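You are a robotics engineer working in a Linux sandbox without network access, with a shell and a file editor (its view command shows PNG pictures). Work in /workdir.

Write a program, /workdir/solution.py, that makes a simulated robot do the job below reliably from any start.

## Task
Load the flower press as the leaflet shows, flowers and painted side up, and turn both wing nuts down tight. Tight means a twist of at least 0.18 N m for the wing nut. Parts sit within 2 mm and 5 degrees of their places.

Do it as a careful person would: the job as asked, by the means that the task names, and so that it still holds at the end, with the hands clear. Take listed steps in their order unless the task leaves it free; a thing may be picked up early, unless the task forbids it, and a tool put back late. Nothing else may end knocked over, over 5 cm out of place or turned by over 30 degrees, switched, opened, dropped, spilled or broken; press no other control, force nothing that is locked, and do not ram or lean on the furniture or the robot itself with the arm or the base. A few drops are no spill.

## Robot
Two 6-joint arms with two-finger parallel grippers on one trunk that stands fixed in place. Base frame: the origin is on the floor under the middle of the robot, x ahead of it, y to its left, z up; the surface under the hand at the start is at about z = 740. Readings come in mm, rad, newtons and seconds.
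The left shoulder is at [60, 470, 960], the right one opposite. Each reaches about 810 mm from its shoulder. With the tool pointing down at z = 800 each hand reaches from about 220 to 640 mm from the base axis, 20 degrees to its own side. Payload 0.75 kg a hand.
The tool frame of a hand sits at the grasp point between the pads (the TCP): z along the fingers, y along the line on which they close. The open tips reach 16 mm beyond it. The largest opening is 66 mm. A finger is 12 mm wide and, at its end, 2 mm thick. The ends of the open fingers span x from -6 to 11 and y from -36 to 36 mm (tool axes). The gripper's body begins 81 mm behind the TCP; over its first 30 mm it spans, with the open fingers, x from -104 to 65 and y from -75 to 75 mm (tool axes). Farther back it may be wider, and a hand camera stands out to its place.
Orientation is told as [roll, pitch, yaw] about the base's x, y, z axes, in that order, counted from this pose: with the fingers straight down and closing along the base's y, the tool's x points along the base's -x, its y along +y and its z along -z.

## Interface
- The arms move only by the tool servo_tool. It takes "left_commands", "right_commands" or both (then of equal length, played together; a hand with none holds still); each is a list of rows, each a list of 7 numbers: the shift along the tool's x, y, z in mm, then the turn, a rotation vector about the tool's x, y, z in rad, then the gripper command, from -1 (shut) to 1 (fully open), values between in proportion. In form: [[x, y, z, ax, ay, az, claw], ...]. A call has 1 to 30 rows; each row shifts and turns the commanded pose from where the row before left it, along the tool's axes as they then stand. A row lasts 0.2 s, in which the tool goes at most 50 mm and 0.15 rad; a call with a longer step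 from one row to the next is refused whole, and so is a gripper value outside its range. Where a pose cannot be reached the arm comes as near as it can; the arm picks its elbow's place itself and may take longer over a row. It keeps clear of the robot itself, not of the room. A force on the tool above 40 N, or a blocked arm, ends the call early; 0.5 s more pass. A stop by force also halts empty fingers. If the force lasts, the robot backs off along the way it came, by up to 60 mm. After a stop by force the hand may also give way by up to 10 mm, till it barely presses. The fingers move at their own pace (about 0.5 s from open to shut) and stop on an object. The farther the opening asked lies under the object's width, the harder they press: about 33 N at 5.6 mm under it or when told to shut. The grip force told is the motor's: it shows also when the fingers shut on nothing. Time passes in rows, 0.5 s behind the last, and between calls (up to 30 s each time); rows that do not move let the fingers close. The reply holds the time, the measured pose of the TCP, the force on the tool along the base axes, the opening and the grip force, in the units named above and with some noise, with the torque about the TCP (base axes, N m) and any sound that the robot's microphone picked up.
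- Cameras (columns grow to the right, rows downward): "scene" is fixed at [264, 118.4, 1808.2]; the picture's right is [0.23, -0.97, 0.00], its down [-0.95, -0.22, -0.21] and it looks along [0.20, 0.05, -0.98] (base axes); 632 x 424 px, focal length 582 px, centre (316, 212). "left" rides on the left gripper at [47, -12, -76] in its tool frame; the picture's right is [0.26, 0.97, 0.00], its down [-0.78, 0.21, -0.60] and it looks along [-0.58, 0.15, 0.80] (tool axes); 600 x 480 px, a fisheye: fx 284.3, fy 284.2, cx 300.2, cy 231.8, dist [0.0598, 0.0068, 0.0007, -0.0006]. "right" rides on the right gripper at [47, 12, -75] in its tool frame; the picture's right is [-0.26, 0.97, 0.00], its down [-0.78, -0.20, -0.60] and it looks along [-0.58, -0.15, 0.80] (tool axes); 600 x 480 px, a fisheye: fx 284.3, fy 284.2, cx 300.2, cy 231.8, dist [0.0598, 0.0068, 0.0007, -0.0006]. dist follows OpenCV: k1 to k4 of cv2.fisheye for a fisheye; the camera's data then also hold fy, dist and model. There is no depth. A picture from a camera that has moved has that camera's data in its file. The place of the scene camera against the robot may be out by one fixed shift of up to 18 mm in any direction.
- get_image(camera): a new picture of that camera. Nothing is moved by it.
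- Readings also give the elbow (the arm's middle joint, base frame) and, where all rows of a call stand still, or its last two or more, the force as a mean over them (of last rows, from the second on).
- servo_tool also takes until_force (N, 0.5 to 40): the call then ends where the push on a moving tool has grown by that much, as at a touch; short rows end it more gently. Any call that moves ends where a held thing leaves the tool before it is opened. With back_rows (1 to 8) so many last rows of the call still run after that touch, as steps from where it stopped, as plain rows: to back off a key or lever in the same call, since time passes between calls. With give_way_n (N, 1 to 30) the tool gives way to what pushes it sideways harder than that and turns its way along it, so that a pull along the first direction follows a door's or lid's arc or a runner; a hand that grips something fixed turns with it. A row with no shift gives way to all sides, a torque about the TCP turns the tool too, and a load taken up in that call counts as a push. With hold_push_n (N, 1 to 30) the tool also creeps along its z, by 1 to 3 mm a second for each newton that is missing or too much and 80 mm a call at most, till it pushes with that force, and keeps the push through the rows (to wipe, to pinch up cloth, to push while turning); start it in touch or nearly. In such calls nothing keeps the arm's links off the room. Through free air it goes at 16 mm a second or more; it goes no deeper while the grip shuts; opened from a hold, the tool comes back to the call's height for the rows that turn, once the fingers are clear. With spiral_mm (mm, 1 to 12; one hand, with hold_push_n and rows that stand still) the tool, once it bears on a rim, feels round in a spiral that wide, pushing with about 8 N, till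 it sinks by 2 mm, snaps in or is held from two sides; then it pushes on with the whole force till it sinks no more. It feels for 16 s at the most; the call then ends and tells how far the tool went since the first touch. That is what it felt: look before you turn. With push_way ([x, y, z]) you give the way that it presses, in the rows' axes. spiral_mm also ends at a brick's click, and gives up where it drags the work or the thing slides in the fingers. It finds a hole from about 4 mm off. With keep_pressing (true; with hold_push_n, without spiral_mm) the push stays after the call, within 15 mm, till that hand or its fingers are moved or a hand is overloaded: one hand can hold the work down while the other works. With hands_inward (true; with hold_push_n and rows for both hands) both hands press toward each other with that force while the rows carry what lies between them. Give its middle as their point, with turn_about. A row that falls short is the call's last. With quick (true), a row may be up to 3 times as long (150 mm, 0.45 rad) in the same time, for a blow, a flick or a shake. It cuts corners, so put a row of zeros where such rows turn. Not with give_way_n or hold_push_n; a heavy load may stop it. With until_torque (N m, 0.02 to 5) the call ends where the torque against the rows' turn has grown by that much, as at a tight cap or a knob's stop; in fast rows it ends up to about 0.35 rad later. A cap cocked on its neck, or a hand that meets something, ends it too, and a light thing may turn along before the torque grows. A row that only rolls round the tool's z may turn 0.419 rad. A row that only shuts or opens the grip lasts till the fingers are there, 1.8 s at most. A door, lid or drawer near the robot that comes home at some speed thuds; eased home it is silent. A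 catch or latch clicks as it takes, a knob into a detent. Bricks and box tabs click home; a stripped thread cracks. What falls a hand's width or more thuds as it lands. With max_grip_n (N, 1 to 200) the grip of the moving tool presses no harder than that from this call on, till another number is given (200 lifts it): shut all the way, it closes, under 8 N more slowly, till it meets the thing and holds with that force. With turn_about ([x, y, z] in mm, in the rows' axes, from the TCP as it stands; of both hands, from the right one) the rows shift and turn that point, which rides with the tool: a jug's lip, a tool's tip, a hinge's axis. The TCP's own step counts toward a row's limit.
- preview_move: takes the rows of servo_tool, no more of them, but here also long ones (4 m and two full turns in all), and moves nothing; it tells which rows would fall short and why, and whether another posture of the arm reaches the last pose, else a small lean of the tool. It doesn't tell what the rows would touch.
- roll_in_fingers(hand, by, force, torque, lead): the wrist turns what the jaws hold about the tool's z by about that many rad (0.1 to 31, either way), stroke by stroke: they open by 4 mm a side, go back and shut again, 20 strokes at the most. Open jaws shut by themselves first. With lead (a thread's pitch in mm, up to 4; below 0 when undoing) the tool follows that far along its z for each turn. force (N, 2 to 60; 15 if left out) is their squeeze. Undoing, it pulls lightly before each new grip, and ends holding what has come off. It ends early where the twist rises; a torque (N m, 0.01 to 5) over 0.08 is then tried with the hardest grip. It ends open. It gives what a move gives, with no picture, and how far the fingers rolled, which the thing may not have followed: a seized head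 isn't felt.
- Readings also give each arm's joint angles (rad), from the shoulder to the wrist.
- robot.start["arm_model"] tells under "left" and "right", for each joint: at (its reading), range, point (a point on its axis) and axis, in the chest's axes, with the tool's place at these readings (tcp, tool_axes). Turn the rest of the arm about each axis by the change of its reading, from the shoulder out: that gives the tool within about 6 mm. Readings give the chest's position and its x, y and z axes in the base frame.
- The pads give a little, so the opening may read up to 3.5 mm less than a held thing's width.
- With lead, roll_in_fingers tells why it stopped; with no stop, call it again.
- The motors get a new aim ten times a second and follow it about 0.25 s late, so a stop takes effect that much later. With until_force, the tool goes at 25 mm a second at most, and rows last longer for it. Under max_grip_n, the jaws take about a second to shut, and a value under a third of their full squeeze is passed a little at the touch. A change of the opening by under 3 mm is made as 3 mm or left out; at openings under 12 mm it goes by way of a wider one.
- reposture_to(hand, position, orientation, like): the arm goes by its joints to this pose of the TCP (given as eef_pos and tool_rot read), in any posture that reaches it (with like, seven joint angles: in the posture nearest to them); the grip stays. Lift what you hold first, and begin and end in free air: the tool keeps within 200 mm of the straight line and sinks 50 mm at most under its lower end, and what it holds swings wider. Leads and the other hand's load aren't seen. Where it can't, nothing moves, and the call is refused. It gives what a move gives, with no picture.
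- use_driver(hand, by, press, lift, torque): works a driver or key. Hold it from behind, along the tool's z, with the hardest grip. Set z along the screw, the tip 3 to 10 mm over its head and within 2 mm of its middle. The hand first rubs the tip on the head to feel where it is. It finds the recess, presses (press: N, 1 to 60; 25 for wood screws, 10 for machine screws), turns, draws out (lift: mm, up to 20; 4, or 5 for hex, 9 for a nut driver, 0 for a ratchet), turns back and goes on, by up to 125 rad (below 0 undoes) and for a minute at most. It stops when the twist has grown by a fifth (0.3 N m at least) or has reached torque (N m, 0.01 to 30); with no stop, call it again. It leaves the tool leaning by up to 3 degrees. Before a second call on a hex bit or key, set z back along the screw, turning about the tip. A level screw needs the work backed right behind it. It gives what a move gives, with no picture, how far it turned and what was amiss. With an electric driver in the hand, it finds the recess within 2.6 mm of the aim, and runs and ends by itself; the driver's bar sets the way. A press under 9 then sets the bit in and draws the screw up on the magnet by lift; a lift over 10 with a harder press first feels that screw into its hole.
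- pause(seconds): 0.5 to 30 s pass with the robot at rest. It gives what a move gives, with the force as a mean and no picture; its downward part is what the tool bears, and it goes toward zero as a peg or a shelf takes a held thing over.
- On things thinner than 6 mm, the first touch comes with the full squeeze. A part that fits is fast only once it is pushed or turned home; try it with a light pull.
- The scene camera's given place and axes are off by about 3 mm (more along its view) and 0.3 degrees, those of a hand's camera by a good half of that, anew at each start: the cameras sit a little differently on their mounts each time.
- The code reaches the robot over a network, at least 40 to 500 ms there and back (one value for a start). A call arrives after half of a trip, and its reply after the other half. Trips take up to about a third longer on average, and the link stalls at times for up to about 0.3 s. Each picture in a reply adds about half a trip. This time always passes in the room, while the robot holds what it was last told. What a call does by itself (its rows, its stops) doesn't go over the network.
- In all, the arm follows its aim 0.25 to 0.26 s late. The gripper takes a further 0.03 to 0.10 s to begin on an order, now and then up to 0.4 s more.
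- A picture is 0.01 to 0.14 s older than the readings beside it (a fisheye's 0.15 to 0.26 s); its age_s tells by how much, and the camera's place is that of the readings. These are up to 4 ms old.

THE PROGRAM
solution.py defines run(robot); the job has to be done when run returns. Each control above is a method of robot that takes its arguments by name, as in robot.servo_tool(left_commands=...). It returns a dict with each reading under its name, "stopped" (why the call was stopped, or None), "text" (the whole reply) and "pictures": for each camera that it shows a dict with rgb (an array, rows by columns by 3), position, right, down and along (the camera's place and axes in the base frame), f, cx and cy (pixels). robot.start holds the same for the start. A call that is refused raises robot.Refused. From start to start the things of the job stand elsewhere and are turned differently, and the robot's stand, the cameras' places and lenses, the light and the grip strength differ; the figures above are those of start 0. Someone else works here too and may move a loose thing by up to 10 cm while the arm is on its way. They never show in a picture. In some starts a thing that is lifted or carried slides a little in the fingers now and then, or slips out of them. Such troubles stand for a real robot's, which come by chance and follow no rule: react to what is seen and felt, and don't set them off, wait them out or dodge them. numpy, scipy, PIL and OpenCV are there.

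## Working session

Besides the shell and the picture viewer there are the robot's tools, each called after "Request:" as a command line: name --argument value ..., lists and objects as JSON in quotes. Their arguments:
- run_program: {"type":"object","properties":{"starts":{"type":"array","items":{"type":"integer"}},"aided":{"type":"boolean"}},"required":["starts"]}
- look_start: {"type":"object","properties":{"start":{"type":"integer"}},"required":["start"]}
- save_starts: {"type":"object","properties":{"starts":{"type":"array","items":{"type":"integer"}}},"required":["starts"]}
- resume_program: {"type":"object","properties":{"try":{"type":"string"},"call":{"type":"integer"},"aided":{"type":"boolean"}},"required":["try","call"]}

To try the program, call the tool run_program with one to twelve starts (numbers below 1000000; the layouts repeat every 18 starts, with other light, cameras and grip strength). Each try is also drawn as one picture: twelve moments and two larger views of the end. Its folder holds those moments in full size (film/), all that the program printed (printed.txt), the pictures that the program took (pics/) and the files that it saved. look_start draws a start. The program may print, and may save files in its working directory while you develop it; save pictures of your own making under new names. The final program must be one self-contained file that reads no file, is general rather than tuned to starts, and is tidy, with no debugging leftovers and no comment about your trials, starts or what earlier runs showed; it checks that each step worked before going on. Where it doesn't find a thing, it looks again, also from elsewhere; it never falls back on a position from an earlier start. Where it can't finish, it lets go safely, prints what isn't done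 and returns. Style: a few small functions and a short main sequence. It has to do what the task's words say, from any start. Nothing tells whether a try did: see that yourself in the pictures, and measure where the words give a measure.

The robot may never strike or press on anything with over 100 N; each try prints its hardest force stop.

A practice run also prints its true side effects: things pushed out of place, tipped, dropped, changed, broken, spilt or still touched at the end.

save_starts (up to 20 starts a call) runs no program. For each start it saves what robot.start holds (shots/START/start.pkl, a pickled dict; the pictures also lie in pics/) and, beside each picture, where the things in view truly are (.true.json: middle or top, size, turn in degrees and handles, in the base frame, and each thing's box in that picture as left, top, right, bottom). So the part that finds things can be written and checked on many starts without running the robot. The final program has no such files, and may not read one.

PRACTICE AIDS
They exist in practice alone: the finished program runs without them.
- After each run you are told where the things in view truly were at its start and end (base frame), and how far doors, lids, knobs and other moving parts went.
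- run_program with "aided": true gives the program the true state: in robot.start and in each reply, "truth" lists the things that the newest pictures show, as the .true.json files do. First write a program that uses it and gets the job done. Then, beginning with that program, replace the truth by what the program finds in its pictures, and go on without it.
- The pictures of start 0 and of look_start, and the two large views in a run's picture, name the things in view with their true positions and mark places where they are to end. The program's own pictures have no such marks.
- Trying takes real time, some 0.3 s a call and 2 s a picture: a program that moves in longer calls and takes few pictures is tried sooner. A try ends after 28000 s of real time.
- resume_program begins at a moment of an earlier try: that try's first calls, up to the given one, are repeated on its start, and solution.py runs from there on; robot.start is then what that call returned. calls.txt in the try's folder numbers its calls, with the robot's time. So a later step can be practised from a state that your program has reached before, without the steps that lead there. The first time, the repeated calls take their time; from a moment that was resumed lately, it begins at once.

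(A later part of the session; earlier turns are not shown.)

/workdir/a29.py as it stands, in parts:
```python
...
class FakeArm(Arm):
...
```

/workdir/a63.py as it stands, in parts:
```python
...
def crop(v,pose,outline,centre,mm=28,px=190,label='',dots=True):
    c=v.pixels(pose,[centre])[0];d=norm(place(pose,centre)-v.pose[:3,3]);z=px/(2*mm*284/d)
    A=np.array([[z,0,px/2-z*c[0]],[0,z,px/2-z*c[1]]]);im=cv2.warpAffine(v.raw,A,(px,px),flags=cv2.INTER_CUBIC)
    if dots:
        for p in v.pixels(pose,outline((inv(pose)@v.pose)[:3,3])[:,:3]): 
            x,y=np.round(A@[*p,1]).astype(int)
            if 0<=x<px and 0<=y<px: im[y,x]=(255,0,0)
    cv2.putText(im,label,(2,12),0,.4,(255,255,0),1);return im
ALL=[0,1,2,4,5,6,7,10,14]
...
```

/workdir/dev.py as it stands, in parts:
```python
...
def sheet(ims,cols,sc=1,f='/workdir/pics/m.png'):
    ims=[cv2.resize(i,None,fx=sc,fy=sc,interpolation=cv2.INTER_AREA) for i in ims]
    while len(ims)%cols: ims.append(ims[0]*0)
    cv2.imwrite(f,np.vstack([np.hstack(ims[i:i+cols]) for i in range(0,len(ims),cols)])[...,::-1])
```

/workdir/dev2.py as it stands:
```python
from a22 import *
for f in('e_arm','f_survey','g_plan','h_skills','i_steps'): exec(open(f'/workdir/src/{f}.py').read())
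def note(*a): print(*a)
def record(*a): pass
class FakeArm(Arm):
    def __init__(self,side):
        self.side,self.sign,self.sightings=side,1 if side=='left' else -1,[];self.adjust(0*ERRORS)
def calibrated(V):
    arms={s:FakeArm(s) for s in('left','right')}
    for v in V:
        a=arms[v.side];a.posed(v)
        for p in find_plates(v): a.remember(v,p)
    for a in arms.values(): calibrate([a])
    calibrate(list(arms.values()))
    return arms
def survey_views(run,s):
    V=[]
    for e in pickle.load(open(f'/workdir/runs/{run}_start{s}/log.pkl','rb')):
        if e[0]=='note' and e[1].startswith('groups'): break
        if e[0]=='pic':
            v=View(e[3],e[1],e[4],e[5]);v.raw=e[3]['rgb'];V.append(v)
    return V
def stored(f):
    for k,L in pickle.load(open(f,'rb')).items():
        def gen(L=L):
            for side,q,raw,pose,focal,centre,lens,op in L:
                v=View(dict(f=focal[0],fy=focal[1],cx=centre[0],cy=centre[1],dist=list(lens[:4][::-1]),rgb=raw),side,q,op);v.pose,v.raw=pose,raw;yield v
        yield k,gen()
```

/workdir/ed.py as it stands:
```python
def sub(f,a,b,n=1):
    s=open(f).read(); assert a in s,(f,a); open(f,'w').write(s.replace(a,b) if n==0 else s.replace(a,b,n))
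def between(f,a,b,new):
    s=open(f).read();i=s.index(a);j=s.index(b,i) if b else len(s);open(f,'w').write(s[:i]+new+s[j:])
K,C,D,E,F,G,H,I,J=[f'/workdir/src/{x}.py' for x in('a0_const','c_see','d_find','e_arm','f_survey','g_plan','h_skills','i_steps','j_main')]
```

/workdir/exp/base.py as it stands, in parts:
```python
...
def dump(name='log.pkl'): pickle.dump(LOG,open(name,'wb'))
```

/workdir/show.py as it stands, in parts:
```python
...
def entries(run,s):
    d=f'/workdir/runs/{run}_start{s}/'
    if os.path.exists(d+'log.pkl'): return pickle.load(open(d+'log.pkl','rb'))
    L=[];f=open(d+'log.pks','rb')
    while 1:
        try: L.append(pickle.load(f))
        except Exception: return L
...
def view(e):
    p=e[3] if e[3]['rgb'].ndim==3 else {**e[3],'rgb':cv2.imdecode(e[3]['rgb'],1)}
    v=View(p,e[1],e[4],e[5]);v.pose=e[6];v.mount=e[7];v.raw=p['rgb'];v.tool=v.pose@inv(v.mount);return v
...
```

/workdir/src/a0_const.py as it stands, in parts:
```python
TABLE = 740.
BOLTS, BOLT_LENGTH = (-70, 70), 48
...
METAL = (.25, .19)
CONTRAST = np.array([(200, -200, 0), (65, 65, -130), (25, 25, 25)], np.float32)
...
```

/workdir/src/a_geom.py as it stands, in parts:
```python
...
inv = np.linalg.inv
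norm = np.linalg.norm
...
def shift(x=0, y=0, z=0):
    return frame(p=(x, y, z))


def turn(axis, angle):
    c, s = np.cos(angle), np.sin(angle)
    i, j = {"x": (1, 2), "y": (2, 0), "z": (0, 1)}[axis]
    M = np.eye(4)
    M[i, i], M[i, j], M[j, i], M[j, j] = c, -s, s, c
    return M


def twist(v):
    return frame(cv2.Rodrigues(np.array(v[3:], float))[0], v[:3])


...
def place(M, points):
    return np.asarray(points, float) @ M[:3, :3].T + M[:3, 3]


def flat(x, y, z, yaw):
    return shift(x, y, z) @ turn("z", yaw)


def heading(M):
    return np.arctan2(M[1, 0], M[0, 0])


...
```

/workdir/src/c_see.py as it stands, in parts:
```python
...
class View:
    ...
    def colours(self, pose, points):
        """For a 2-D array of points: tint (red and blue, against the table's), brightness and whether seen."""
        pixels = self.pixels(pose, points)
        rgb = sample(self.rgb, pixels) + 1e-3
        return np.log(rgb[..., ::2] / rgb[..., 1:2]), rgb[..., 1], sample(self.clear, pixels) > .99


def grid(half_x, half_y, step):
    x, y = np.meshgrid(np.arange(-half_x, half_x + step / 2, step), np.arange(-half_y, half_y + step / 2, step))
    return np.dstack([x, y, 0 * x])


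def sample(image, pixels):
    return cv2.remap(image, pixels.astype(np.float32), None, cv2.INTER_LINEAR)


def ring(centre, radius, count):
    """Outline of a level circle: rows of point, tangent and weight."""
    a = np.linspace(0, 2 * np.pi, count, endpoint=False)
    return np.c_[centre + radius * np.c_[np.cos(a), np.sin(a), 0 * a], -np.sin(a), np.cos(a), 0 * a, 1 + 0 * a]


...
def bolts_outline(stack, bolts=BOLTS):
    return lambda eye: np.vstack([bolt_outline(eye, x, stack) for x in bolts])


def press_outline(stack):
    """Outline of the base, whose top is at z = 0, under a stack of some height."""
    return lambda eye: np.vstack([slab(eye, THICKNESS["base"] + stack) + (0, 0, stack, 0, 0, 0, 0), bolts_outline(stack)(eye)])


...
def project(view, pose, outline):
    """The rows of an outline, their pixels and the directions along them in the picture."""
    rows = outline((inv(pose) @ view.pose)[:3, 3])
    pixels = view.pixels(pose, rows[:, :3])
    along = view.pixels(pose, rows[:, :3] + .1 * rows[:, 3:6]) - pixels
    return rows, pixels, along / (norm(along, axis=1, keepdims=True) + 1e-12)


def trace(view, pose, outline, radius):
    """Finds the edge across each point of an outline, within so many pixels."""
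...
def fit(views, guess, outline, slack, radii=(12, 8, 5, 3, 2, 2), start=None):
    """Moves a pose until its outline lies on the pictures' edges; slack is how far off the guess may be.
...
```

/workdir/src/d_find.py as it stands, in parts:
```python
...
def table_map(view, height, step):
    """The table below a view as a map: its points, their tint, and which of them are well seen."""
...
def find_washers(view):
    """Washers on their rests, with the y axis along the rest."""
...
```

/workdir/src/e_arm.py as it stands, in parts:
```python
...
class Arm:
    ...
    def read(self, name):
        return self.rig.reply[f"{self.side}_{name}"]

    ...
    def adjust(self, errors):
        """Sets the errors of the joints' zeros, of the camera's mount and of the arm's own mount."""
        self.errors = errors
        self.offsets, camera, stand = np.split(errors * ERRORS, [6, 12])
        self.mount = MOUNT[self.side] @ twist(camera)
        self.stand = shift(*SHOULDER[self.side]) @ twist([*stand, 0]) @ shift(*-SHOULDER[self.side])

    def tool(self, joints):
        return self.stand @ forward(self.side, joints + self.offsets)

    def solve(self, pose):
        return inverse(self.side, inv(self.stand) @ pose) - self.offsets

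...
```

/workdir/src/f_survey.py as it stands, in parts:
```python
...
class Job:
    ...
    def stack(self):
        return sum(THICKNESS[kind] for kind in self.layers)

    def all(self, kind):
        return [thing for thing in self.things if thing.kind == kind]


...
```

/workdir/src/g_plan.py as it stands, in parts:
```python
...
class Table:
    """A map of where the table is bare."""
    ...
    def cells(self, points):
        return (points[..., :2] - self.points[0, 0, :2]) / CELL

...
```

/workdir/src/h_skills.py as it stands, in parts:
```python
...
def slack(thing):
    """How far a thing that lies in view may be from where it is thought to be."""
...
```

```bash
cd /workdir && cat > a69.py <<'EOF'
from a63 import *
STANCES=[shift(z=h)@turn('y',np.radians(t))@turn('z',r)@shift(z=-9) for h,t,r in((9,0,0),(7,90,0),(7,90,.34),(7,90,-.34),(5.6,119,0))]
E0=12
def evidence(view,pose,outline,offsets,reach):
    rows,pixels,along=project(view,pose,outline)
    slopes=np.stack([view.pixels(shift(*e)@pose,rows[:,:3])-pixels for e in np.eye(3)])
    spots=pixels+np.tensordot(offsets,slopes,1)
    across=reach*along[:,::-1]*(-1,1)
    step=(sample(view.rgb,spots+across)-sample(view.rgb,spots-across))@CONTRAST.T
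    e=np.einsum('ijk,ijk->ij',step,step)
    worth=rows[:,6]*(sample(view.clear,pixels[None])[0]>.99)
    return (e/(e+E0**2))@worth/(worth.sum()+8)
def seek(view,guesses,outline,slack,span,keep=6):
    scale=view.focal[0]/norm(guesses[0][:3,3]-view.pose[:3,3])
    offsets=grid(span,span,2/scale).reshape(-1,3)
    scores=np.array([evidence(view,g,outline,offsets,1.5) for g in guesses])
    out=[]
    for i in np.argsort(-scores.max(1))[:keep]:
        st=shift(*offsets[scores[i].argmax()])@guesses[i]
        pose,info,m=fit([view],st,outline,slack(st),(3,2,2))
        out.append((pose,m,evidence(view,pose,outline,np.zeros((1,3)),1)[0],scores[i].max()))
    return out
def nslack(p): return (3,3,1,.01,.01,.1) if p[2,2]>.7 else (1,3,3,.1,.03,.07)
def right(p,t):
    c=place(p,(0,0,9));tilt=np.degrees(np.arccos(p[2,2]));roll=abs(p[2,1])>.17
    dy=(np.degrees(np.arctan2(p[1,1],p[0,1]))-t['yaw']+90)%180-90
    return norm(c[:2]-t['centre'][:2])<5 and abs(tilt-t['tilt'])<12 and roll==(t['tilt']==90 and t['foot_top_z'][0]<738) and abs(dy)<8
if __name__=='__main__':
    D=pickle.load(open('nuts1.pkl','rb'))[int(sys.argv[1])::2];R=[];rng=np.random.default_rng(0);t0=time.time()
    for s,e,t in D:
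        v=view(e);c=np.array(t['centre'][:2])+rng.uniform(-2,2,2)
        G=[flat(*c,TABLE,y)@S for k,S in enumerate(STANCES) for y in np.radians(np.arange(0,360 if k else 180,10))]
        R.append(seek(v,G,nut_outline,nslack,7,12))
    pickle.dump(R,open(f'r{sys.argv[1]}.pkl','wb'));print((time.time()-t0)/len(D))
EOF
cat > a70.py <<'EOF'
from a69 import *
D=pickle.load(open('nuts1.pkl','rb'));R=[None]*len(D)
for k in(0,1): R[k::2]=pickle.load(open(f'r{k}.pkl','rb'))
for name,key in dict(m=lambda r:r[1],e=lambda r:r[2],coarse=lambda r:r[3],both=lambda r:r[1]+r[2]).items():
    ok=[right(max(r,key=key)[0],t) for (s,e,t),r in zip(D,R)];print(name,sum(ok),len(ok))
print('any',sum(any(right(x[0],t) for x in r) for (s,e,t),r in zip(D,R)))
ims=[]
for (s,e,t),r in zip(D,R):
    b=max(r,key=key)
    if not right(b[0],t): ims.append(crop(view(e),b[0],nut_outline,(0,0,9),28,200,f"{s} {t['tilt']} {t['foot_top_z'][0]:.0f} got {np.degrees(np.arccos(b[0][2,2])):.0f} {b[0][2,1]:.1f} {b[1]:.2f}"))
if ims: sheet(ims[:28],7)
EOF
export OMP_NUM_THREADS=1; python a69.py 0 & python a69.py 1; wait; python a70.py
```

```text
0.43605935984644395
0.4588228340806632
m 117 174
e 116 174
coarse 111 174
both 118 174
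any 130
```

View /workdir/pics/m.png

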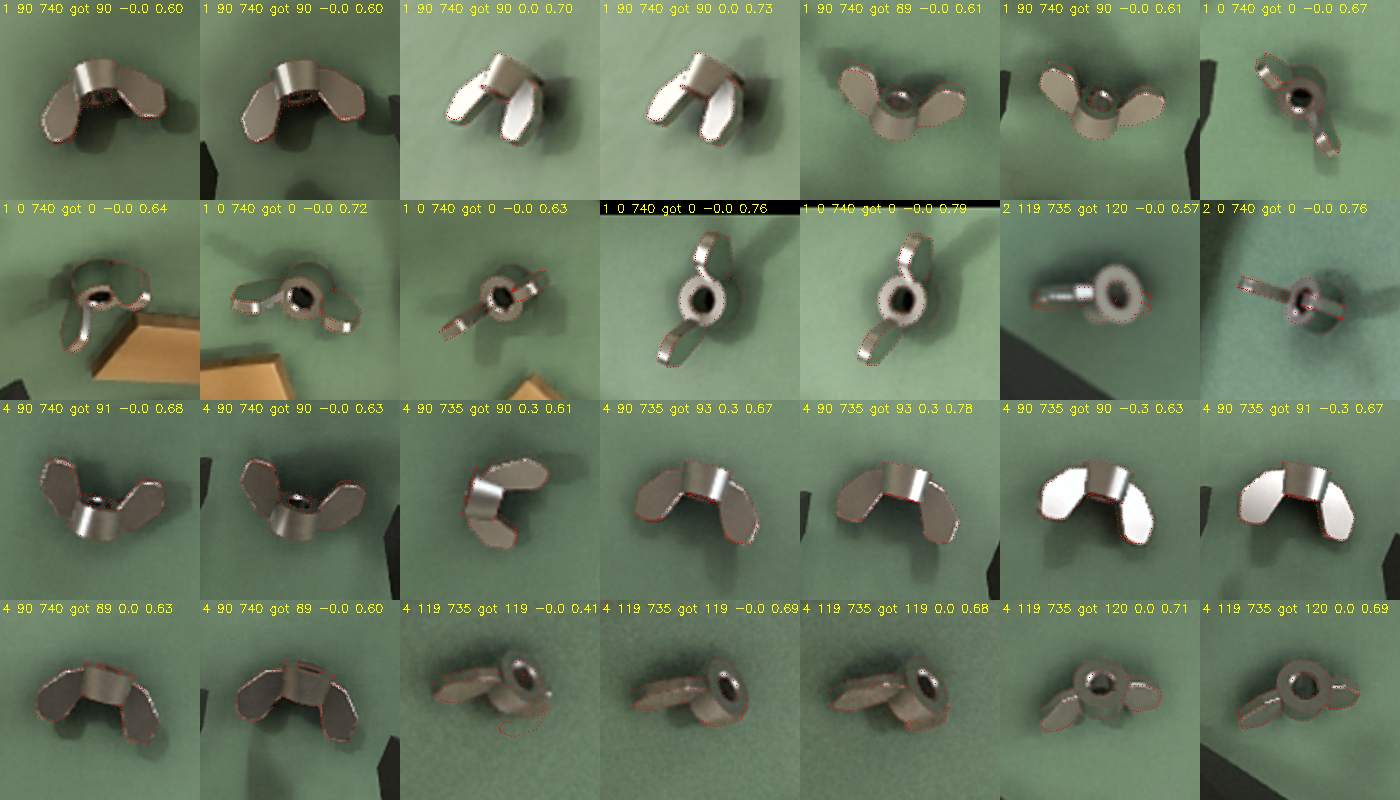

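```bash
cd /workdir && sed -i 's/\[:2\])<5 and abs(tilt/[:2])<9 and abs(tilt/' a69.py && python a70.py && python - <<'EOF'
import sys;sys.argv=['']
exec(open('a70.py').read().split('for name')[0])
import collections;A=collections.defaultdict(list)
for (s,e,t),r in zip(D,R):
    p=max(r,key=lambda r:r[1]+r[2])[0];A[s].append([*(place(p,(0,0,9))-t['centre']),(np.degrees(np.arctan2(p[1,1],p[0,1]))-t['yaw']+90)%180-90])
for s in A: print(s,len(A[s]),np.median(A[s],0),np.percentile(abs(A[s]-np.median(A[s],0)),80,0))
EOF
```

```text
m 160 174
e 156 174
coarse 150 174
both 160 174
any 164
0 6 [ 0.91 -0.15 -0.04 -0.25] [1.08 0.79 0.19 0.48]
1 40 [-3.54  2.8   0.03  0.37] [1.17 0.86 0.15 0.57]
2 16 [-3.09 -1.29 -0.09 -1.15] [4.3  1.03 0.77 1.1 ]
4 16 [-7.29 -0.16 -0.23 -0.11] [0.89 1.11 0.57 1.05]
5 11 [-5.52  0.21 -0.11  0.03] [0.35 1.82 0.41 1.08]
6 7 [ 3.05 -1.48 -0.13 -0.85] [1.35 0.18 0.3  0.69]
7 51 [ 2.04 -1.27 -0.63 -0.09] [1.02 2.59 0.36 5.89]
10 23 [-3.43 -1.2  -0.02  0.65] [0.26 1.08 0.15 0.89]
14 4 [ 3.15  1.39 -0.23  0.38] [0.57 0.68 0.5  0.54]
```

View /workdir/pics/m.png

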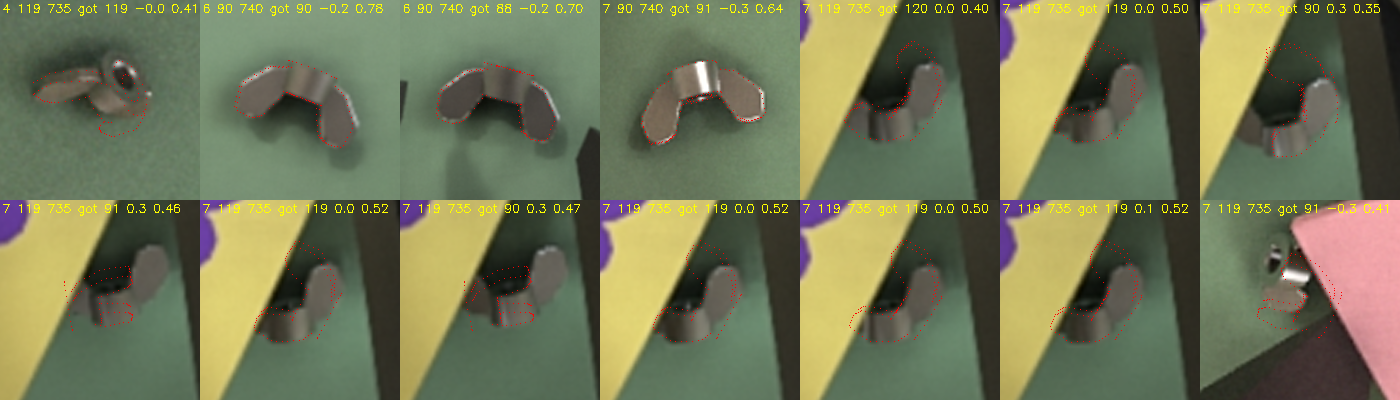

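```bash
cd /workdir && cat > a71.py <<'EOF'
# sweeps of run 026: {(start, number): [entries]}
from show import *
S={}
for s in [0,1,2,4,5,6,7,9,10,14]:
    L=entries('026',s);n=0;cur=None;T=None;cal=False
    for e in L:
        if e[0]=='truth': T=e[1]
        if e[0]=='note':
            if e[1]=='EXTRA': cur=S.setdefault((s,n),[]);n+=1
            if e[1]=='EXTRA end': cur=None
        if e[0]=='pic' and cur is not None: cur.append(e+(T,))
pickle.dump(S,open('sweeps.pkl','wb'));print({k:len(v) for k,v in S.items()})
from a63 import crop
ims=[]
for k,E in S.items():
    if k[1]: continue
    best={}
    for e in E:
        for t in e[8]:
            if t['name']=='wing nut':
                v=view(e);c=np.array(t['centre']);d=norm(c-v.pose[:3,3])
                if v.colours(np.eye(4),c+grid(16,16,4))[2].mean()>.9: best.setdefault(tuple(c[:2]//10),[]).append((d,v,c))
    for b in best.values():
        for d,v,c in sorted(b,key=lambda x:x[0])[:2]: ims.append(crop(v,shift(*c),None,(0,0,0),40,140,f'{k[0]} {d:.0f} n{len(b)}',False))
sheet(ims,10)
EOF
python a71.py
```

```text
{(0, 0): 14, (0, 1): 14, (1, 0): 14, (1, 1): 14, (2, 0): 14, (4, 0): 14, (4, 1): 14, (5, 0): 14, (5, 1): 14, (6, 0): 14, (6, 1): 14, (7, 0): 14, (7, 1): 14, (9, 0): 14, (10, 0): 14, (10, 1): 14, (14, 0): 14, (14, 1): 14}
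```

View /workdir/pics/m.png

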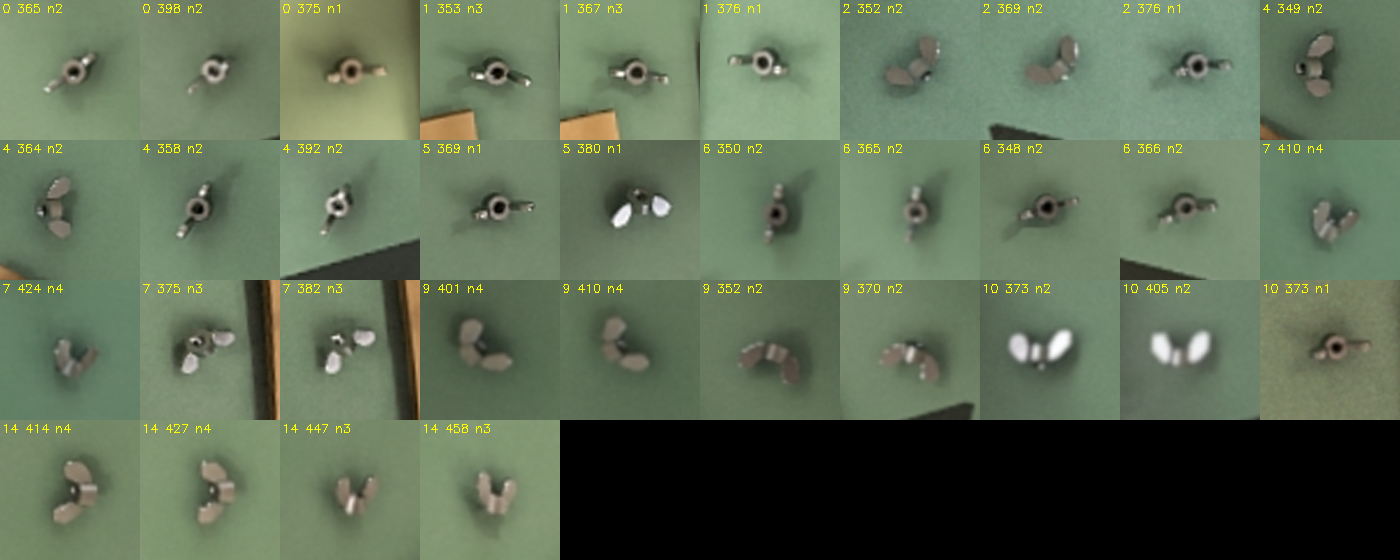

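```bash
cd /workdir && cat > a72.py <<'EOF'
from show import *
import glob
S=pickle.load(open('sweeps.pkl','rb'))
for s in [0,1,2,4,5,6,7,9,10,14]:
    f=sorted(glob.glob(f'runs/026_start{s}/state_*.pkl'),key=lambda f:int(f.split('_')[-1][:-4]))[1]
    arms={side:FakeArm(side) for side in('left','right')}
    for a,x in zip(arms.values(),pickle.load(open(f,'rb'))['arms']): a.adjust(x[0])
    E=[]
    for e in entries('026',s):
        if e[0]=='truth': T=e[1]
        if e[0]=='note' and e[1].startswith('groups'): break
        if e[0]=='pic' and e[6][2,3]>1050: a=arms[e[1]];E.append(e[:6]+(a.tool(e[4])@a.mount,a.mount,T))
    S[s,-1]=E[:16]
pickle.dump(S,open('sweeps.pkl','wb'));print({k:len(v) for k,v in S.items() if k[1]<0})
EOF
python a72.py; cat > a73.py <<'EOF'
from a63 import *
def metal_spots(view):
    points,tint,seen=table_map(view,TABLE+10,1.25)
    grey=((norm(tint-METAL,axis=2)<.17)&(norm(tint,axis=2)>.17)&seen).astype(np.float32)
    r=norm(grid(32,32,1.25),axis=2)
    area=cv2.filter2D(grey,-1,np.clip((20-r)/8,0,1))-cv2.filter2D(np.where(seen,grey,.15).astype(np.float32),-1,1.*(abs(r-27)<5))
    peaks=(area>25)&(area==cv2.dilate(area,np.ones((21,21),np.uint8)))
    return list(zip(area[peaks],points[peaks]))
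if __name__=='__main__':
  S=pickle.load(open('sweeps.pkl','rb'));ims=[]
  for k in sorted(S):
    E=S[k];sp=[];T={};P=[]
    for e in E:
        v=view(e);sp+=[(a,p,v) for a,p in metal_spots(v) if p[0]<775]
        for t in e[8]:
            if t['name'] in('wing nut','washer') and t['centre'][2]<760: T[tuple(t['centre'])]=t['name']
            elif t['size'][0]==170: P.append(flat(*t['centre'],np.radians(t['yaw'])))
    G=[]
    for a,p,v in sorted(sp,key=lambda x:-x[0]):
        if any(np.all(abs(place(inv(M),p)[:2])<(85,27)) for M in P): continue
        g=next((g for g in G if norm(g[1]-p)<25),None)
        if g: g[2]+=1
        else: G.append([a,p,1,v])
    out=[]
    for a,p,n,v in G:
        m=[c for c in T if norm(np.array(c[:2])-p[:2])<18]
        out.append(f"{T.pop(m[0])[:2] if m else '--'}{a:.0f}/{n}")
        if not m: ims.append(crop(v,shift(*p),None,(0,0,0),50,116,f'{k} {a:.0f}',False))
    print(k,*out,'MISSED' if T else '',T or '')
  sheet(ims[:60],12)
EOF
python a73.py
```

```text
{(0, -1): 14, (1, -1): 14, (2, -1): 14, (4, -1): 14, (5, -1): 14, (6, -1): 14, (7, -1): 14, (9, -1): 14, (10, -1): 14, (14, -1): 14}
(0, -1) wi280/4 --245/3 wi222/3 --217/3 --213/2 --211/2 wa191/38 --183/4 --170/1 --167/1 --150/3 --134/1 --111/1 --109/1 --89/2 --79/1 --74/1 wa73/42 --68/3 --66/1 --64/2 --41/1 --40/1 --35/1 --30/2  
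(0, 0) --284/3 --242/2 --228/3 wa197/34 --187/1 --178/1 --173/1 --173/1 --173/4 --157/1 --122/1 --112/1 --111/1 --108/1 wi106/2 wi98/2 --93/2 --86/2 wa82/42 --68/1 --59/1 --59/1 --43/2 --37/1 --28/2  
(0, 1) --290/3 --224/3 --218/2 --204/1 --198/1 --178/1 --166/1 --165/4 --158/1 --154/1 --121/1 --118/1 --106/2 wi100/2 wi99/2 --97/2 --96/1 --77/1 --32/2 --26/1  
(1, -1) wi254/3 --234/3 wi226/4 --215/4 --205/4 --192/3 --169/1 --152/1 --151/1 --144/1 wa143/44 --138/3 wa110/63 --107/1 --103/1 --102/1 --89/2 --73/1 --54/1 --53/2 --51/3 --43/1 --39/1 --34/1 --31/3 --26/1 --25/1  
(1, 0) --237/3 --222/2 --197/3 --161/2 --152/1 --143/1 --143/3 wa141/47 --136/1 --126/1 --124/2 --120/4 wi112/3 --108/1 wi106/4 --101/1 --101/1 --96/2 wa93/36 --90/2 --82/1 --47/1 --47/1 --33/3 --26/1 --25/1  
(1, 1) --347/1 --313/1 --238/4 --200/3 --164/2 --143/1 --139/3 --126/1 --118/4 --116/3 wi110/3 --105/2 wi103/3 --102/2 --96/1 --95/1 --92/2 --56/1 --45/1 --30/1 --30/3 --28/1 --27/1 --26/1  
(2, -1) --303/2 wi250/3 --241/4 --222/4 --222/6 wi220/3 --200/1 --191/1 --181/3 --145/4 --128/1 --120/2 --117/1 --115/1 wa114/38 --112/1 --102/1 --100/1 --97/1 --91/1 --91/1 --90/1 --89/1 --82/2 --80/1 --70/1 --59/1 wa57/51 --31/1 --29/2 --25/1  
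(2, 0) --323/3 --236/4 --226/1 --220/3 --219/5 wi204/2 --192/1 --183/4 --182/3 --178/1 --173/1 --168/1 --151/1 --146/1 --137/1 --132/1 --116/1 wa115/37 --109/1 --109/1 --106/1 wi103/2 --103/1 --101/1 --101/1 --85/1 --84/1 --79/1 --78/2 wa70/48 --65/1 --64/2 --47/1 --44/1 --30/1 --26/1 --25/1  
(4, -1) --222/3 wi212/2 --212/1 wi206/2 --184/2 --161/1 --160/1 --156/4 --156/2 --145/3 wa144/71 --118/2 --102/1 --101/1 --87/1 --87/3 wa69/127 --54/1 --49/1 --49/3 --44/2 --44/1 --34/3 --26/1  
(4, 0) --250/4 --219/4 --216/3 wi164/2 --162/1 --159/1 --158/1 --157/4 --153/3 --144/1 wa143/69 --123/1 --112/2 --104/1 wi98/2 --96/3 --73/1 --68/1 wa67/99 --59/1 --57/1 --54/1 --51/1 --46/1 --37/1 --35/1 --32/3 --31/1  
(4, 1) --363/1 --306/2 --265/4 --253/3 --221/1 --217/3 --214/3 --182/1 --176/1 wi172/2 --169/1 --164/4 --157/1 --137/3 --121/1 --111/3 wi106/2 --93/1 --61/1 --48/1 --39/1 --39/1 --32/3 --29/1 --28/1  
(5, -1) --322/2 --282/1 wi238/2 --224/4 wi211/2 --203/4 --193/4 --167/2 wa148/73 --132/3 wa123/61 --116/4 --114/1 --98/2 --83/1 --75/1 --59/1 --55/2 --45/1 --29/2  
(5, 0) --283/1 --261/2 --222/2 --202/4 --193/4 --191/5 wi174/2 wa150/70 --142/2 --138/2 --135/1 --135/2 wa126/97 --116/1 --112/2 --107/1 --104/1 --102/1 wi94/2 --93/2 --85/1 --74/1 --72/1 --69/1 --68/1 --63/1 --51/1 --44/2 --32/2  
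(5, 1) --348/1 --307/2 --299/1 --287/2 --246/3 --222/3 --222/2 --201/4 --198/4 --193/4 --178/2 wi158/2 --157/1 --148/3 --108/2 --105/1 --99/2 wi98/3 --85/1 --78/1 --74/2 --73/1 --73/1 --63/1 --63/1 --51/2 --49/1 --46/1 --35/1 --31/1 --31/2  
(6, -1) --267/3 --251/1 wi237/3 wi209/4 --202/3 --201/5 --169/1 --166/1 --157/1 --142/1 --139/5 --137/2 --128/2 --118/1 --116/1 --113/1 --113/1 --110/1 --109/1 --95/1 --86/3 --85/1 --81/3 wa67/91 wa63/144 --63/1 --61/1 --36/2 --29/1  
(6, 0) --303/3 --256/1 --243/4 --204/4 --200/1 --199/1 --187/3 --184/1 --182/2 --182/2 --182/1 --178/1 --175/1 --147/1 --132/1 --128/1 --122/1 wi117/2 --117/1 --112/1 --111/1 --106/1 wi102/2 wa71/46 --66/1 --61/1 wa61/118 --56/1 --49/3 --35/1 --31/2 --30/2  
(6, 1) --320/1 --318/3 --309/1 --247/1 --241/4 --204/3 --198/1 --196/1 --193/1 --192/2 --188/3 --177/1 --165/1 --165/1 --157/2 --133/1 --119/1 --119/1 wi112/2 wi109/2 --106/1 --105/1 --102/1 --64/1 --46/1 --32/1 --30/2 --25/1  
(7, -1) --251/2 wi247/4 wi217/4 --208/1 --196/3 --192/1 --163/1 --160/2 --155/1 --126/1 --122/1 wa117/102 --112/1 --106/1 --103/1 --95/1 --87/1 --76/4 wa73/89 --72/3 --65/1 --53/1 --44/1 --42/2 --38/1 --31/2 --27/1  
(7, 0) --331/3 wi252/3 --229/1 --185/3 --178/1 wi178/4 --158/1 --139/1 --129/1 --123/2 wa116/110 --108/1 --107/1 --106/1 --104/1 --86/1 --76/1 wa74/96 --72/4 --72/2 --59/1 --52/1 --48/1 --47/1 --46/1 --35/1 --32/1 --30/1 --27/2 --25/1  
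(7, 1) --334/2 --332/1 --311/1 wi262/3 --238/1 wi192/4 --186/2 --169/1 --165/3 --155/1 --152/1 --149/1 --139/1 --121/1 --117/1 --112/1 --89/1 --77/1 --69/4 --65/1 --54/1 --52/1 --49/1 --47/1 --31/2  
(9, -1) --360/2 --252/2 wi224/2 wi220/3 --200/1 --189/4 --175/2 wa168/54 --166/2 --163/2 wa152/71 --138/1 --138/3 --136/3 --91/1 --53/3 --52/2 --47/1 --44/1 --41/1 --39/1 --35/1 --34/2 --32/1 --31/1 --27/2  
(9, 0) --317/2 --260/2 wi240/3 wi214/2 --201/5 --182/3 --175/4 wa175/52 --172/2 wa156/66 --148/4 --136/3 --119/1 --116/1 --98/1 --96/1 --81/1 --60/1 --48/1 --47/6 --46/1 --33/2  
(10, -1) wi337/4 wi280/2 --227/2 --221/2 --208/3 --189/3 --187/1 --175/1 --174/1 --172/2 --164/3 --162/3 --139/2 wa114/65 --111/1 --109/1 --96/1 --87/2 --83/2 --76/1 --58/1 wa50/51 --49/1 --47/1 --46/2 --39/2 --31/2 --30/1  
(10, 0) wi302/2 --209/2 --208/4 --200/1 --194/1 --178/4 --170/3 --168/1 --160/1 --145/1 wi122/3 --122/1 --120/1 wa116/29 --115/1 --114/1 --102/2 --100/1 --98/2 --85/1 --83/3 wa69/49 --67/1 --66/2 --57/1 --50/1 --49/1 --43/4 --40/1 --33/1 --30/2  
(10, 1) wi308/2 --226/2 --210/4 --206/1 --202/1 --195/1 --177/1 --177/4 --175/1 --166/3 --154/2 --146/1 --146/1 --135/2 wa118/31 wi111/2 --101/2 --89/3 --85/9 --85/1 --79/1 --76/2 --71/1 --71/2 wa70/47 --65/1 --63/81 --48/1 --46/15 --41/2 --40/1 --31/2  
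(14, -1) --301/2 --285/2 --247/1 wi244/3 wi224/4 --216/6 --153/2 --138/1 --138/1 --132/4 --122/1 --111/1 --86/1 wa83/60 --77/1 wa73/43 --73/38 --70/1 --58/2 --57/1 --56/1 --48/1 --46/1 --45/1 --44/1 --44/1 --39/1 --37/1 --33/1 --31/1 --30/1  
(14, 0) --287/2 --285/1 wi232/4 wi231/3 --228/1 --220/1 --206/4 --202/1 --176/2 --162/1 --157/1 --146/2 --128/4 --126/1 --121/2 --108/1 --100/1 --85/1 --83/1 wa80/79 wa73/43 --72/1 --69/1 --65/1 --59/2 --53/1 --38/1 --32/1 --31/1 --30/1 --29/1 --25/1  
(14, 1) --348/1 --285/1 --281/2 wi273/4 --268/1 wi227/3 --219/1 --216/1 --209/6 --188/1 --167/2 --155/1 --147/2 --129/3 --127/1 --122/2 --109/1 --107/1 --105/1 --91/1 --58/1 --34/1 --32/1 --31/1 --30/1 --30/1 --28/1 --28/1  
```

View /workdir/pics/m.png

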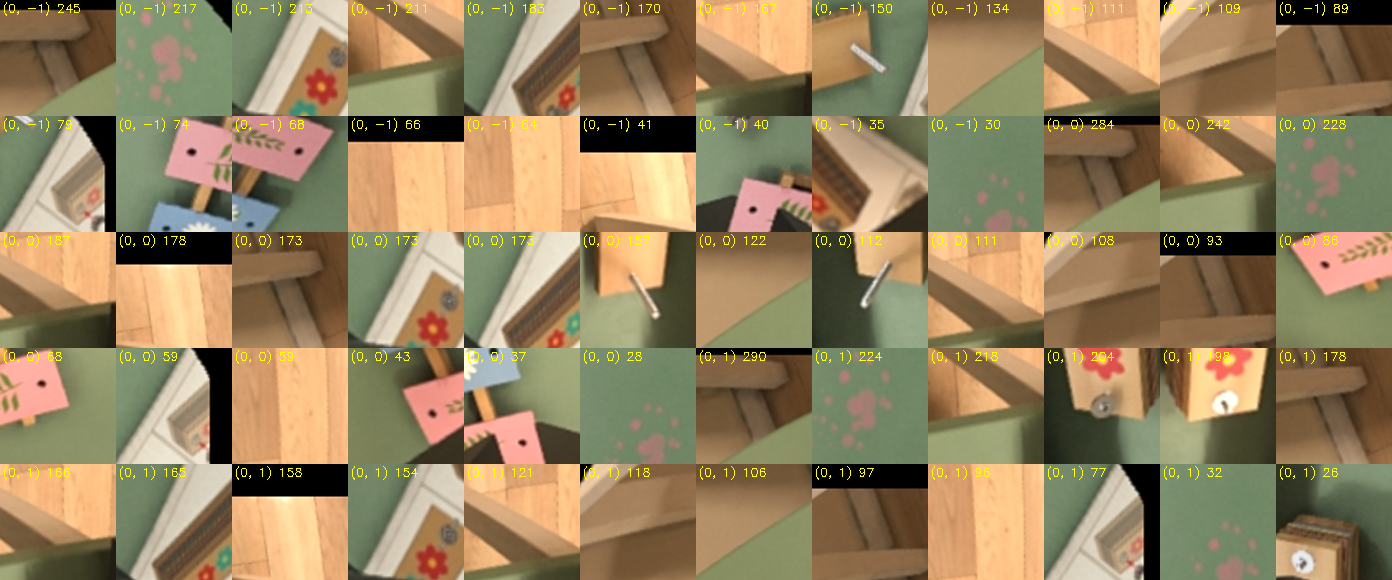

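```bash
cd /workdir && cat > a73.py <<'EOF'
from a63 import *
def metal_spots(view):
    points,tint,seen=table_map(view,TABLE+10,1.25)
    grey=((norm(tint-METAL,axis=2)<.15)&(norm(tint,axis=2)>.17)&seen).astype(np.float32)
    r=norm(grid(32.5,32.5,1.25),axis=2)
    area=cv2.filter2D(grey,-1,np.clip(1-(r/20)**2,0,1))-cv2.filter2D(np.where(seen,grey,.1).astype(np.float32),-1,1.*(abs(r-27)<5))
    peaks=(area>25)&(area==cv2.dilate(area,np.ones((21,21),np.uint8)))
    return list(zip(area[peaks],points[peaks]))
if __name__=='__main__':
  S=pickle.load(open('sweeps.pkl','rb'));ims=[]
  for k in sorted(S):
    E=S[k];sp=[];T={};P=[];V=[view(e) for e in E];tb=Table(V)
    b=cv2.erode((tb.bare&(tb.points[...,0]>=230)).astype(np.uint8),np.ones((9,9),np.uint8));hull=cv2.convexHull(cv2.findNonZero(b))
    for e,v in zip(E,V):
        sp+=[(a,p,v) for a,p in metal_spots(v) if p[0]<760 and cv2.pointPolygonTest(hull,tuple(tb.cells(p)),False)>0]
        for t in e[8]:
            if t['name'] in('wing nut','washer') and t['centre'][2]<760: T[tuple(t['centre'])]=t['name']
            elif t['size'][0]==170: P.append(flat(*t['centre'],np.radians(t['yaw'])))
    G=[]
    for a,p,v in sorted(sp,key=lambda x:-x[0]):
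        if any(np.all(abs(place(inv(M),p)[:2])<(90,32)) for M in P): continue
        g=next((g for g in G if norm(g[1]-p)<25),None)
        if g: g[2]+=1
        else: G.append([a,p,1,v])
    out=''
    for a,p,n,v in G:
        m=[c for c in T if norm(np.array(c[:2])-p[:2])<18]
        out+={'wing nut':'N','washer':'W'}[T.pop(m[0])] if m else '.'
        if not m and k[1]==0: ims.append(crop(v,shift(*p),None,(0,0,0),50,116,f'{p[0]:.0f},{p[1]:.0f} {a:.0f}',False))
    print(k,out,T or '',end=' | ')
  sheet(ims[:60],12)
EOF
python a73.py
```

```text
(0, -1) N.NW.....W.  | (0, 0) W.N.N.W.  | (0, 1) .NN..  | (1, -1) NN...W.W.  | (1, 0) ..WN.N..W..  | (1, 1) ....N.N.  | (2, -1) NN....W.... {(498.0, 137.0, 755.0): 'washer'} | (2, 0) N...N.W..W.  | (4, -1) NN.W.....W..  | (4, 0) .N..W.N....W  | (4, 1) ...N..N...  | (5, -1) NN..WW.....  | (5, 0) ..NWW...N.....  | (5, 1) ....N..N.....  | (6, -1) NN.....WW.  | (6, 0) ..N..N..W {(457.0, 49.0, 755.0): 'washer'} | (6, 1) ...N.N..  | (7, -1) NN.WW...  | (7, 0) NN.W..W....  | (7, 1) NN..  | (9, -1) NNWW...  | (9, 0) NNWW..  | (10, -1) NN....W.. {(445.0, 139.0, 755.0): 'washer'} | (10, 0) N.N...W......W.  | (10, 1) N..NW.....W..  | (14, -1) NN.WW..  | (14, 0) NN...WW.  | (14, 1) ..NN.  | 
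```

View /workdir/pics/m.png

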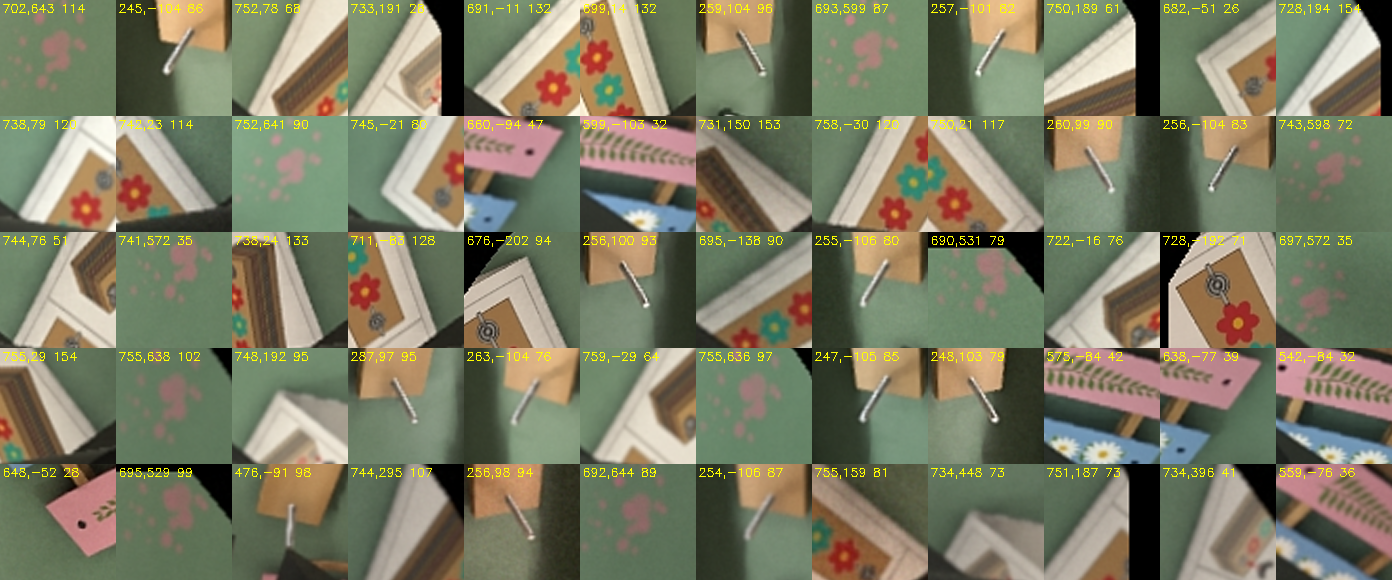

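```bash
cd /workdir && cat > a74.py <<'EOF'
from a63 import *
S=pickle.load(open('sweeps.pkl','rb'));ims=[]
for k in sorted(S):
    if k[1]>=0: continue
    out=[]
    B={}
    for e in S[k]:
        v=view(e)
        for w in find_washers(v):
            if w.pose[0,3]<700: B.setdefault(tuple(w.pose[:2,3]//40),[]).append((w.matched,v,w))
    for b in B.values():
        _,v,w=max(b,key=lambda x:x[0])
        t,l,_=v.colours(w.pose,ring(0,6.2,20)[None,:,:3]);t2,l2,_=v.colours(w.pose,np.array([[(0,y,-10) for y in range(20,50,3)]]))
        out.append(f'{np.median(t[0],0)} wood{np.median(t2[0],0)}');ims.append(crop(v,w.pose,None,(0,0,0),30,116,f'{k[0]}',False))
    print(k[0],*out)
sheet(ims,11)
EOF
python a74.py
```

```text
0 [0.24 0.14] wood[ 0.43 -0.19] [0.29 0.07] wood[ 0.45 -0.27]
1 [0.28 0.09] wood[ 0.45 -0.22] [0.29 0.09] wood[ 0.47 -0.26]
2 [0.29 0.08] wood[ 0.46 -0.22]
4 [0.28 0.12] wood[ 0.47 -0.24] [0.3  0.05] wood[ 0.47 -0.25]
5 [0.29 0.11] wood[ 0.47 -0.23] [0.27 0.12] wood[ 0.47 -0.23]
6 [0.3  0.05] wood[ 0.46 -0.27] [0.3  0.07] wood[ 0.47 -0.27]
7 [0.27 0.08] wood[ 0.46 -0.26] [0.29 0.07] wood[ 0.47 -0.24]
9 [0.27 0.14] wood[ 0.46 -0.21] [0.27 0.12] wood[ 0.45 -0.22]
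10 [0.29 0.1 ] wood[ 0.48 -0.24]
14 [0.29 0.08] wood[ 0.47 -0.24] [0.29 0.07] wood[ 0.46 -0.26]
```

View /workdir/pics/m.png

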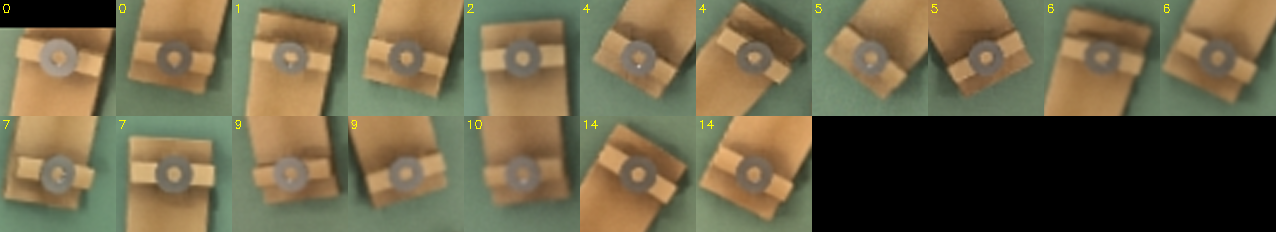

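```bash
cd /workdir && cp -r src src_v1 && python - <<'EOF'
from ed import *
between(C,'def fit(',None,'''def fit(view, guess, outline, slack, radii=(12, 8, 5, 3, 2, 2), pivot=None):
    """Moves a pose until its outline lies on the picture's edges; slack is how far it may shift and turn about a pivot.

    Gives the pose, its information matrix and the share of the visible outline that was matched.
    """
    pivot = guess if pivot is None else pivot
    change, prior, attached = np.zeros(6), np.diag(1 / np.square(slack)), inv(pivot) @ guess

    def misses(change):
        return ((view.pixels(pivot @ twist(change) @ attached, points) - edge) * across).sum(1)

    for radius in radii:
        points, edge, across, worth, found = trace(view, pivot @ twist(change) @ attached, outline, radius)
        slopes = np.stack([misses(change + 1e-4 * e) - misses(change - 1e-4 * e) for e in np.eye(6)], 1) / 2e-4
        for _ in range(3):
            miss = misses(change)
            pull = slopes.T * worth * found / (1 + (miss / (.2 * radius)) ** 2) * (2 / radius) ** 2
            information = pull @ slopes
            change = change - np.linalg.solve(information + prior, pull @ miss + prior @ change)
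    return pivot @ twist(change) @ attached, information, worth[found & (abs(misses(change)) < .8)].sum() / (worth.sum() + 8)


def evidence(view, pose, outline, offsets):
    """How much edge a picture shows along an outline, for each of many small shifts of its pose."""
    rows, pixels, along = project(view, pose, outline)
    slopes = [view.pixels(shift(*e) @ pose, rows[:, :3]) - pixels for e in np.eye(3)]
    spots, across = pixels + np.tensordot(offsets, slopes, 1), along[:, ::-1] * (-1.5, 1.5)
    step = np.square((sample(view.rgb, spots + across) - sample(view.rgb, spots - across)) @ CONTRAST.T).sum(2)
    worth = rows[:, 6] * (sample(view.clear, pixels[None])[0] > .99)
    return step / (step + 150) @ worth / (worth.sum() + 8)


def seek(view, guesses, outline, slack, span, pivot=None):
    """Slides some guesses by up to span mm, level or in a pivot's x and y, and gives the best fit of the likeliest."""
    step = norm(guesses[0][:3, 3] - view.pose[:3, 3]) / 150
    offsets = grid(span, span, step).reshape(-1, 3) @ (np.eye(3) if pivot is None else pivot[:3, :3].T)
    scores = np.array([evidence(view, guess, outline, offsets) for guess in guesses])
    fits = []
    for _ in range(8):
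        which, where = np.unravel_index(scores.argmax(), scores.shape)
        scores[which, norm(offsets - offsets[where], axis=1) < 2.1 * step] = 0
        start = shift(*offsets[where]) @ guesses[which]
        fits.append(fit(view, start, outline, slack, (4, 3, 2, 2), shift(*start[:3, 3]) if pivot is None else pivot))
    return max(fits, key=lambda found: found[2])
''')
EOF
cat > a75.py <<'EOF'
# rehearsal fits of the press: old against new
from a63 import *
import re
def new(v,guess,stack,bolts):
    pose,_,m=seek(v,[guess@turn('z',a) for a in(-.02,0,.02)],press_outline(stack),(5,5,1.5,.003,.003,.05),6)
    fine,_,metal=seek(v,[pose],bolts_outline(stack,bolts),(.5,.5,.1,.001,.001,.007*len(bolts)-.006),3.5)
    return pose,m,fine,metal
if __name__=='__main__':
  ims=[];rng=np.random.default_rng(0);R=[]
  for s in ALL:
    L=entries('026',s)
    for i,e in enumerate(L):
        if e[0]=='pic': pic=e
        if e[0]=='note' and e[1].startswith('STEP'): st=e[1].split()
        if e[0]=='fit' and not isinstance(e[1],str) and next((x[1] for x in L[i:] if x[0]=='note'),'').startswith('refit'):
            nxt=next((x[1] for x in L[i:] if x[0]=='note' and x[1].startswith(('SUNK','STEP'))),'')
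            bolts=BOLTS if st[1]=='add_layer' else [int(st[2])];v=view(pic);old=e[2]
            pose,m,fine,metal=new(v,flat(*old[:2,3]+rng.uniform(-3,3,2),754,heading(old)),e[1],bolts)
            near=min(bolts,key=lambda b:norm(place(old,(b,0,48))-v.pose[:3,3]))
            d=[place(inv(old)@p,[(b,0,48) for b in bolts])-[(b,0,48) for b in bolts] for p in(pose,fine)]
            R.append((m,metal,abs(d[1][:,:2]).max()))
            if abs(d[1][:,:2]).max()>.9 or re.search(r'\[ ?-',nxt[:14]):
                print(s,st[2],d[0].ravel().round(1),d[1].ravel().round(1),round(m,2),round(metal,2),nxt[:26])
                for p in(old,fine): ims.append(crop(v,p,bolts_outline(e[1],bolts),(near,0,46),8,140,f'{s} {st[2]}'))
  print(len(R),np.percentile(R,[0,10,50,90],0));sheet(ims[:50],10)
EOF
python a75.py
```

```text
0 pad [ 0.2  0.2  0.2  0.2 -0.6 -0. ] [ 0.9  0.   0.3  0.8 -1.9 -0. ] 0.69 0.81 STEP add_layer pad t 819.8
1 pad [-0.1  0.2  0.  -0.1  0.6  0.2] [ 0.4  0.1 -0.   0.4  1.7  0.2] 0.7 0.76 SUNK pad [10.62 16.29] [-2
1 violet [0.3 0.1 0.3 0.3 0.1 0.4] [-0.  -1.6  0.3 -0.  -0.   0.4] 0.55 0.61 SUNK violet [ 5.5  -0.73] 
1 violet [1.1 0.5 0.2 1.1 0.6 0.1] [-1.  -0.1  0.2 -1.  -0.4  0.1] 0.61 0.64 SUNK violet [0.88 0.37] [-
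1 pad [-0.2  0.3 -0.  -0.2  0.1  0. ] [-1.8 -0.2 -0.1 -1.8 -0.6 -0. ] 0.76 0.68 SUNK pad [5.88 5.99] [-4.4
1 -70 [ 0.1  0.4 -0. ] [ 2.8 -3.5  0. ] 0.71 0.43 SUNK washer [4.73] [-5.0, 
4 pad [ 0.1  0.4 -0.1  0.1  0.3 -0. ] [ 0.5  0.1 -0.   0.4  2.1 -0. ] 0.83 0.72 SUNK pad [ 9.56 10.32] [-0
4 pad [-0.3  0.   0.8 -0.3  1.   0.6] [ 0.1 -0.9  0.7  0.1 -0.1  0.5] 0.64 0.64 SUNK pad [5.13 5.99] [3.2,
5 pad [ 0.4 -0.9  2.   0.4 -1.5  0.2] [ 0.5 -0.9  1.9  0.4 -1.7  0.2] 0.89 0.78 SUNK pad [-2.36 -0.43] [-3
6 fern [ 1.1 -0.1  0.2  1.1  0.3  0.4] [ 3.4 -1.   0.2  3.4 -0.3  0.3] 0.65 0.73 SUNK fern [-0.14 -0.56] [-
7 violet [ 0.2  0.7 -0.1  0.2  0.2  0. ] [-1.  -0.2 -0.2 -1.  -0.5 -0. ] 0.65 0.72 SUNK violet [0.59 0.51] [1
7 -70 [-0.   0.3 -0. ] [ 2.6 -4.   0. ] 0.66 0.44 SUNK washer [4.08] [5.3, -
10 -70 [-0.3 -0.1 -0. ] [ 0.4  0.  -0. ] 0.71 0.61 SUNK washer [-1.05] [-0.3,
14 violet [0.2 0.4 0.  0.2 0.3 0. ] [-0.9 -0.1  0.  -0.9 -0.4 -0. ] 0.77 0.7 SUNK violet [4.69 5.91] [0
14 fern [-1.2  0.3 -0.7 -1.2 -0.4 -0.2] [-2.1 -0.2 -0.7 -2.1 -0.9 -0.2] 0.73 0.7 SUNK fern [-0.69 -0.1 ] [0
14 board [-0.  -0.2 -0.  -0.   0.7  0. ] [ 0.1 -1.  -0.   0.1 -0.1 -0. ] 0.78 0.57 SUNK board [6.75 5.25] [-2
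14 -70 [-0.1  0.5 -0. ] [ 2.3 -3.7 -0. ] 0.65 0.42 SUNK washer [6.49] [-3.4, 
90 [[0.55 0.42 0.  ]
 [0.64 0.58 0.03]
 [0.75 0.68 0.21]
 [0.83 0.76 1.69]]
```

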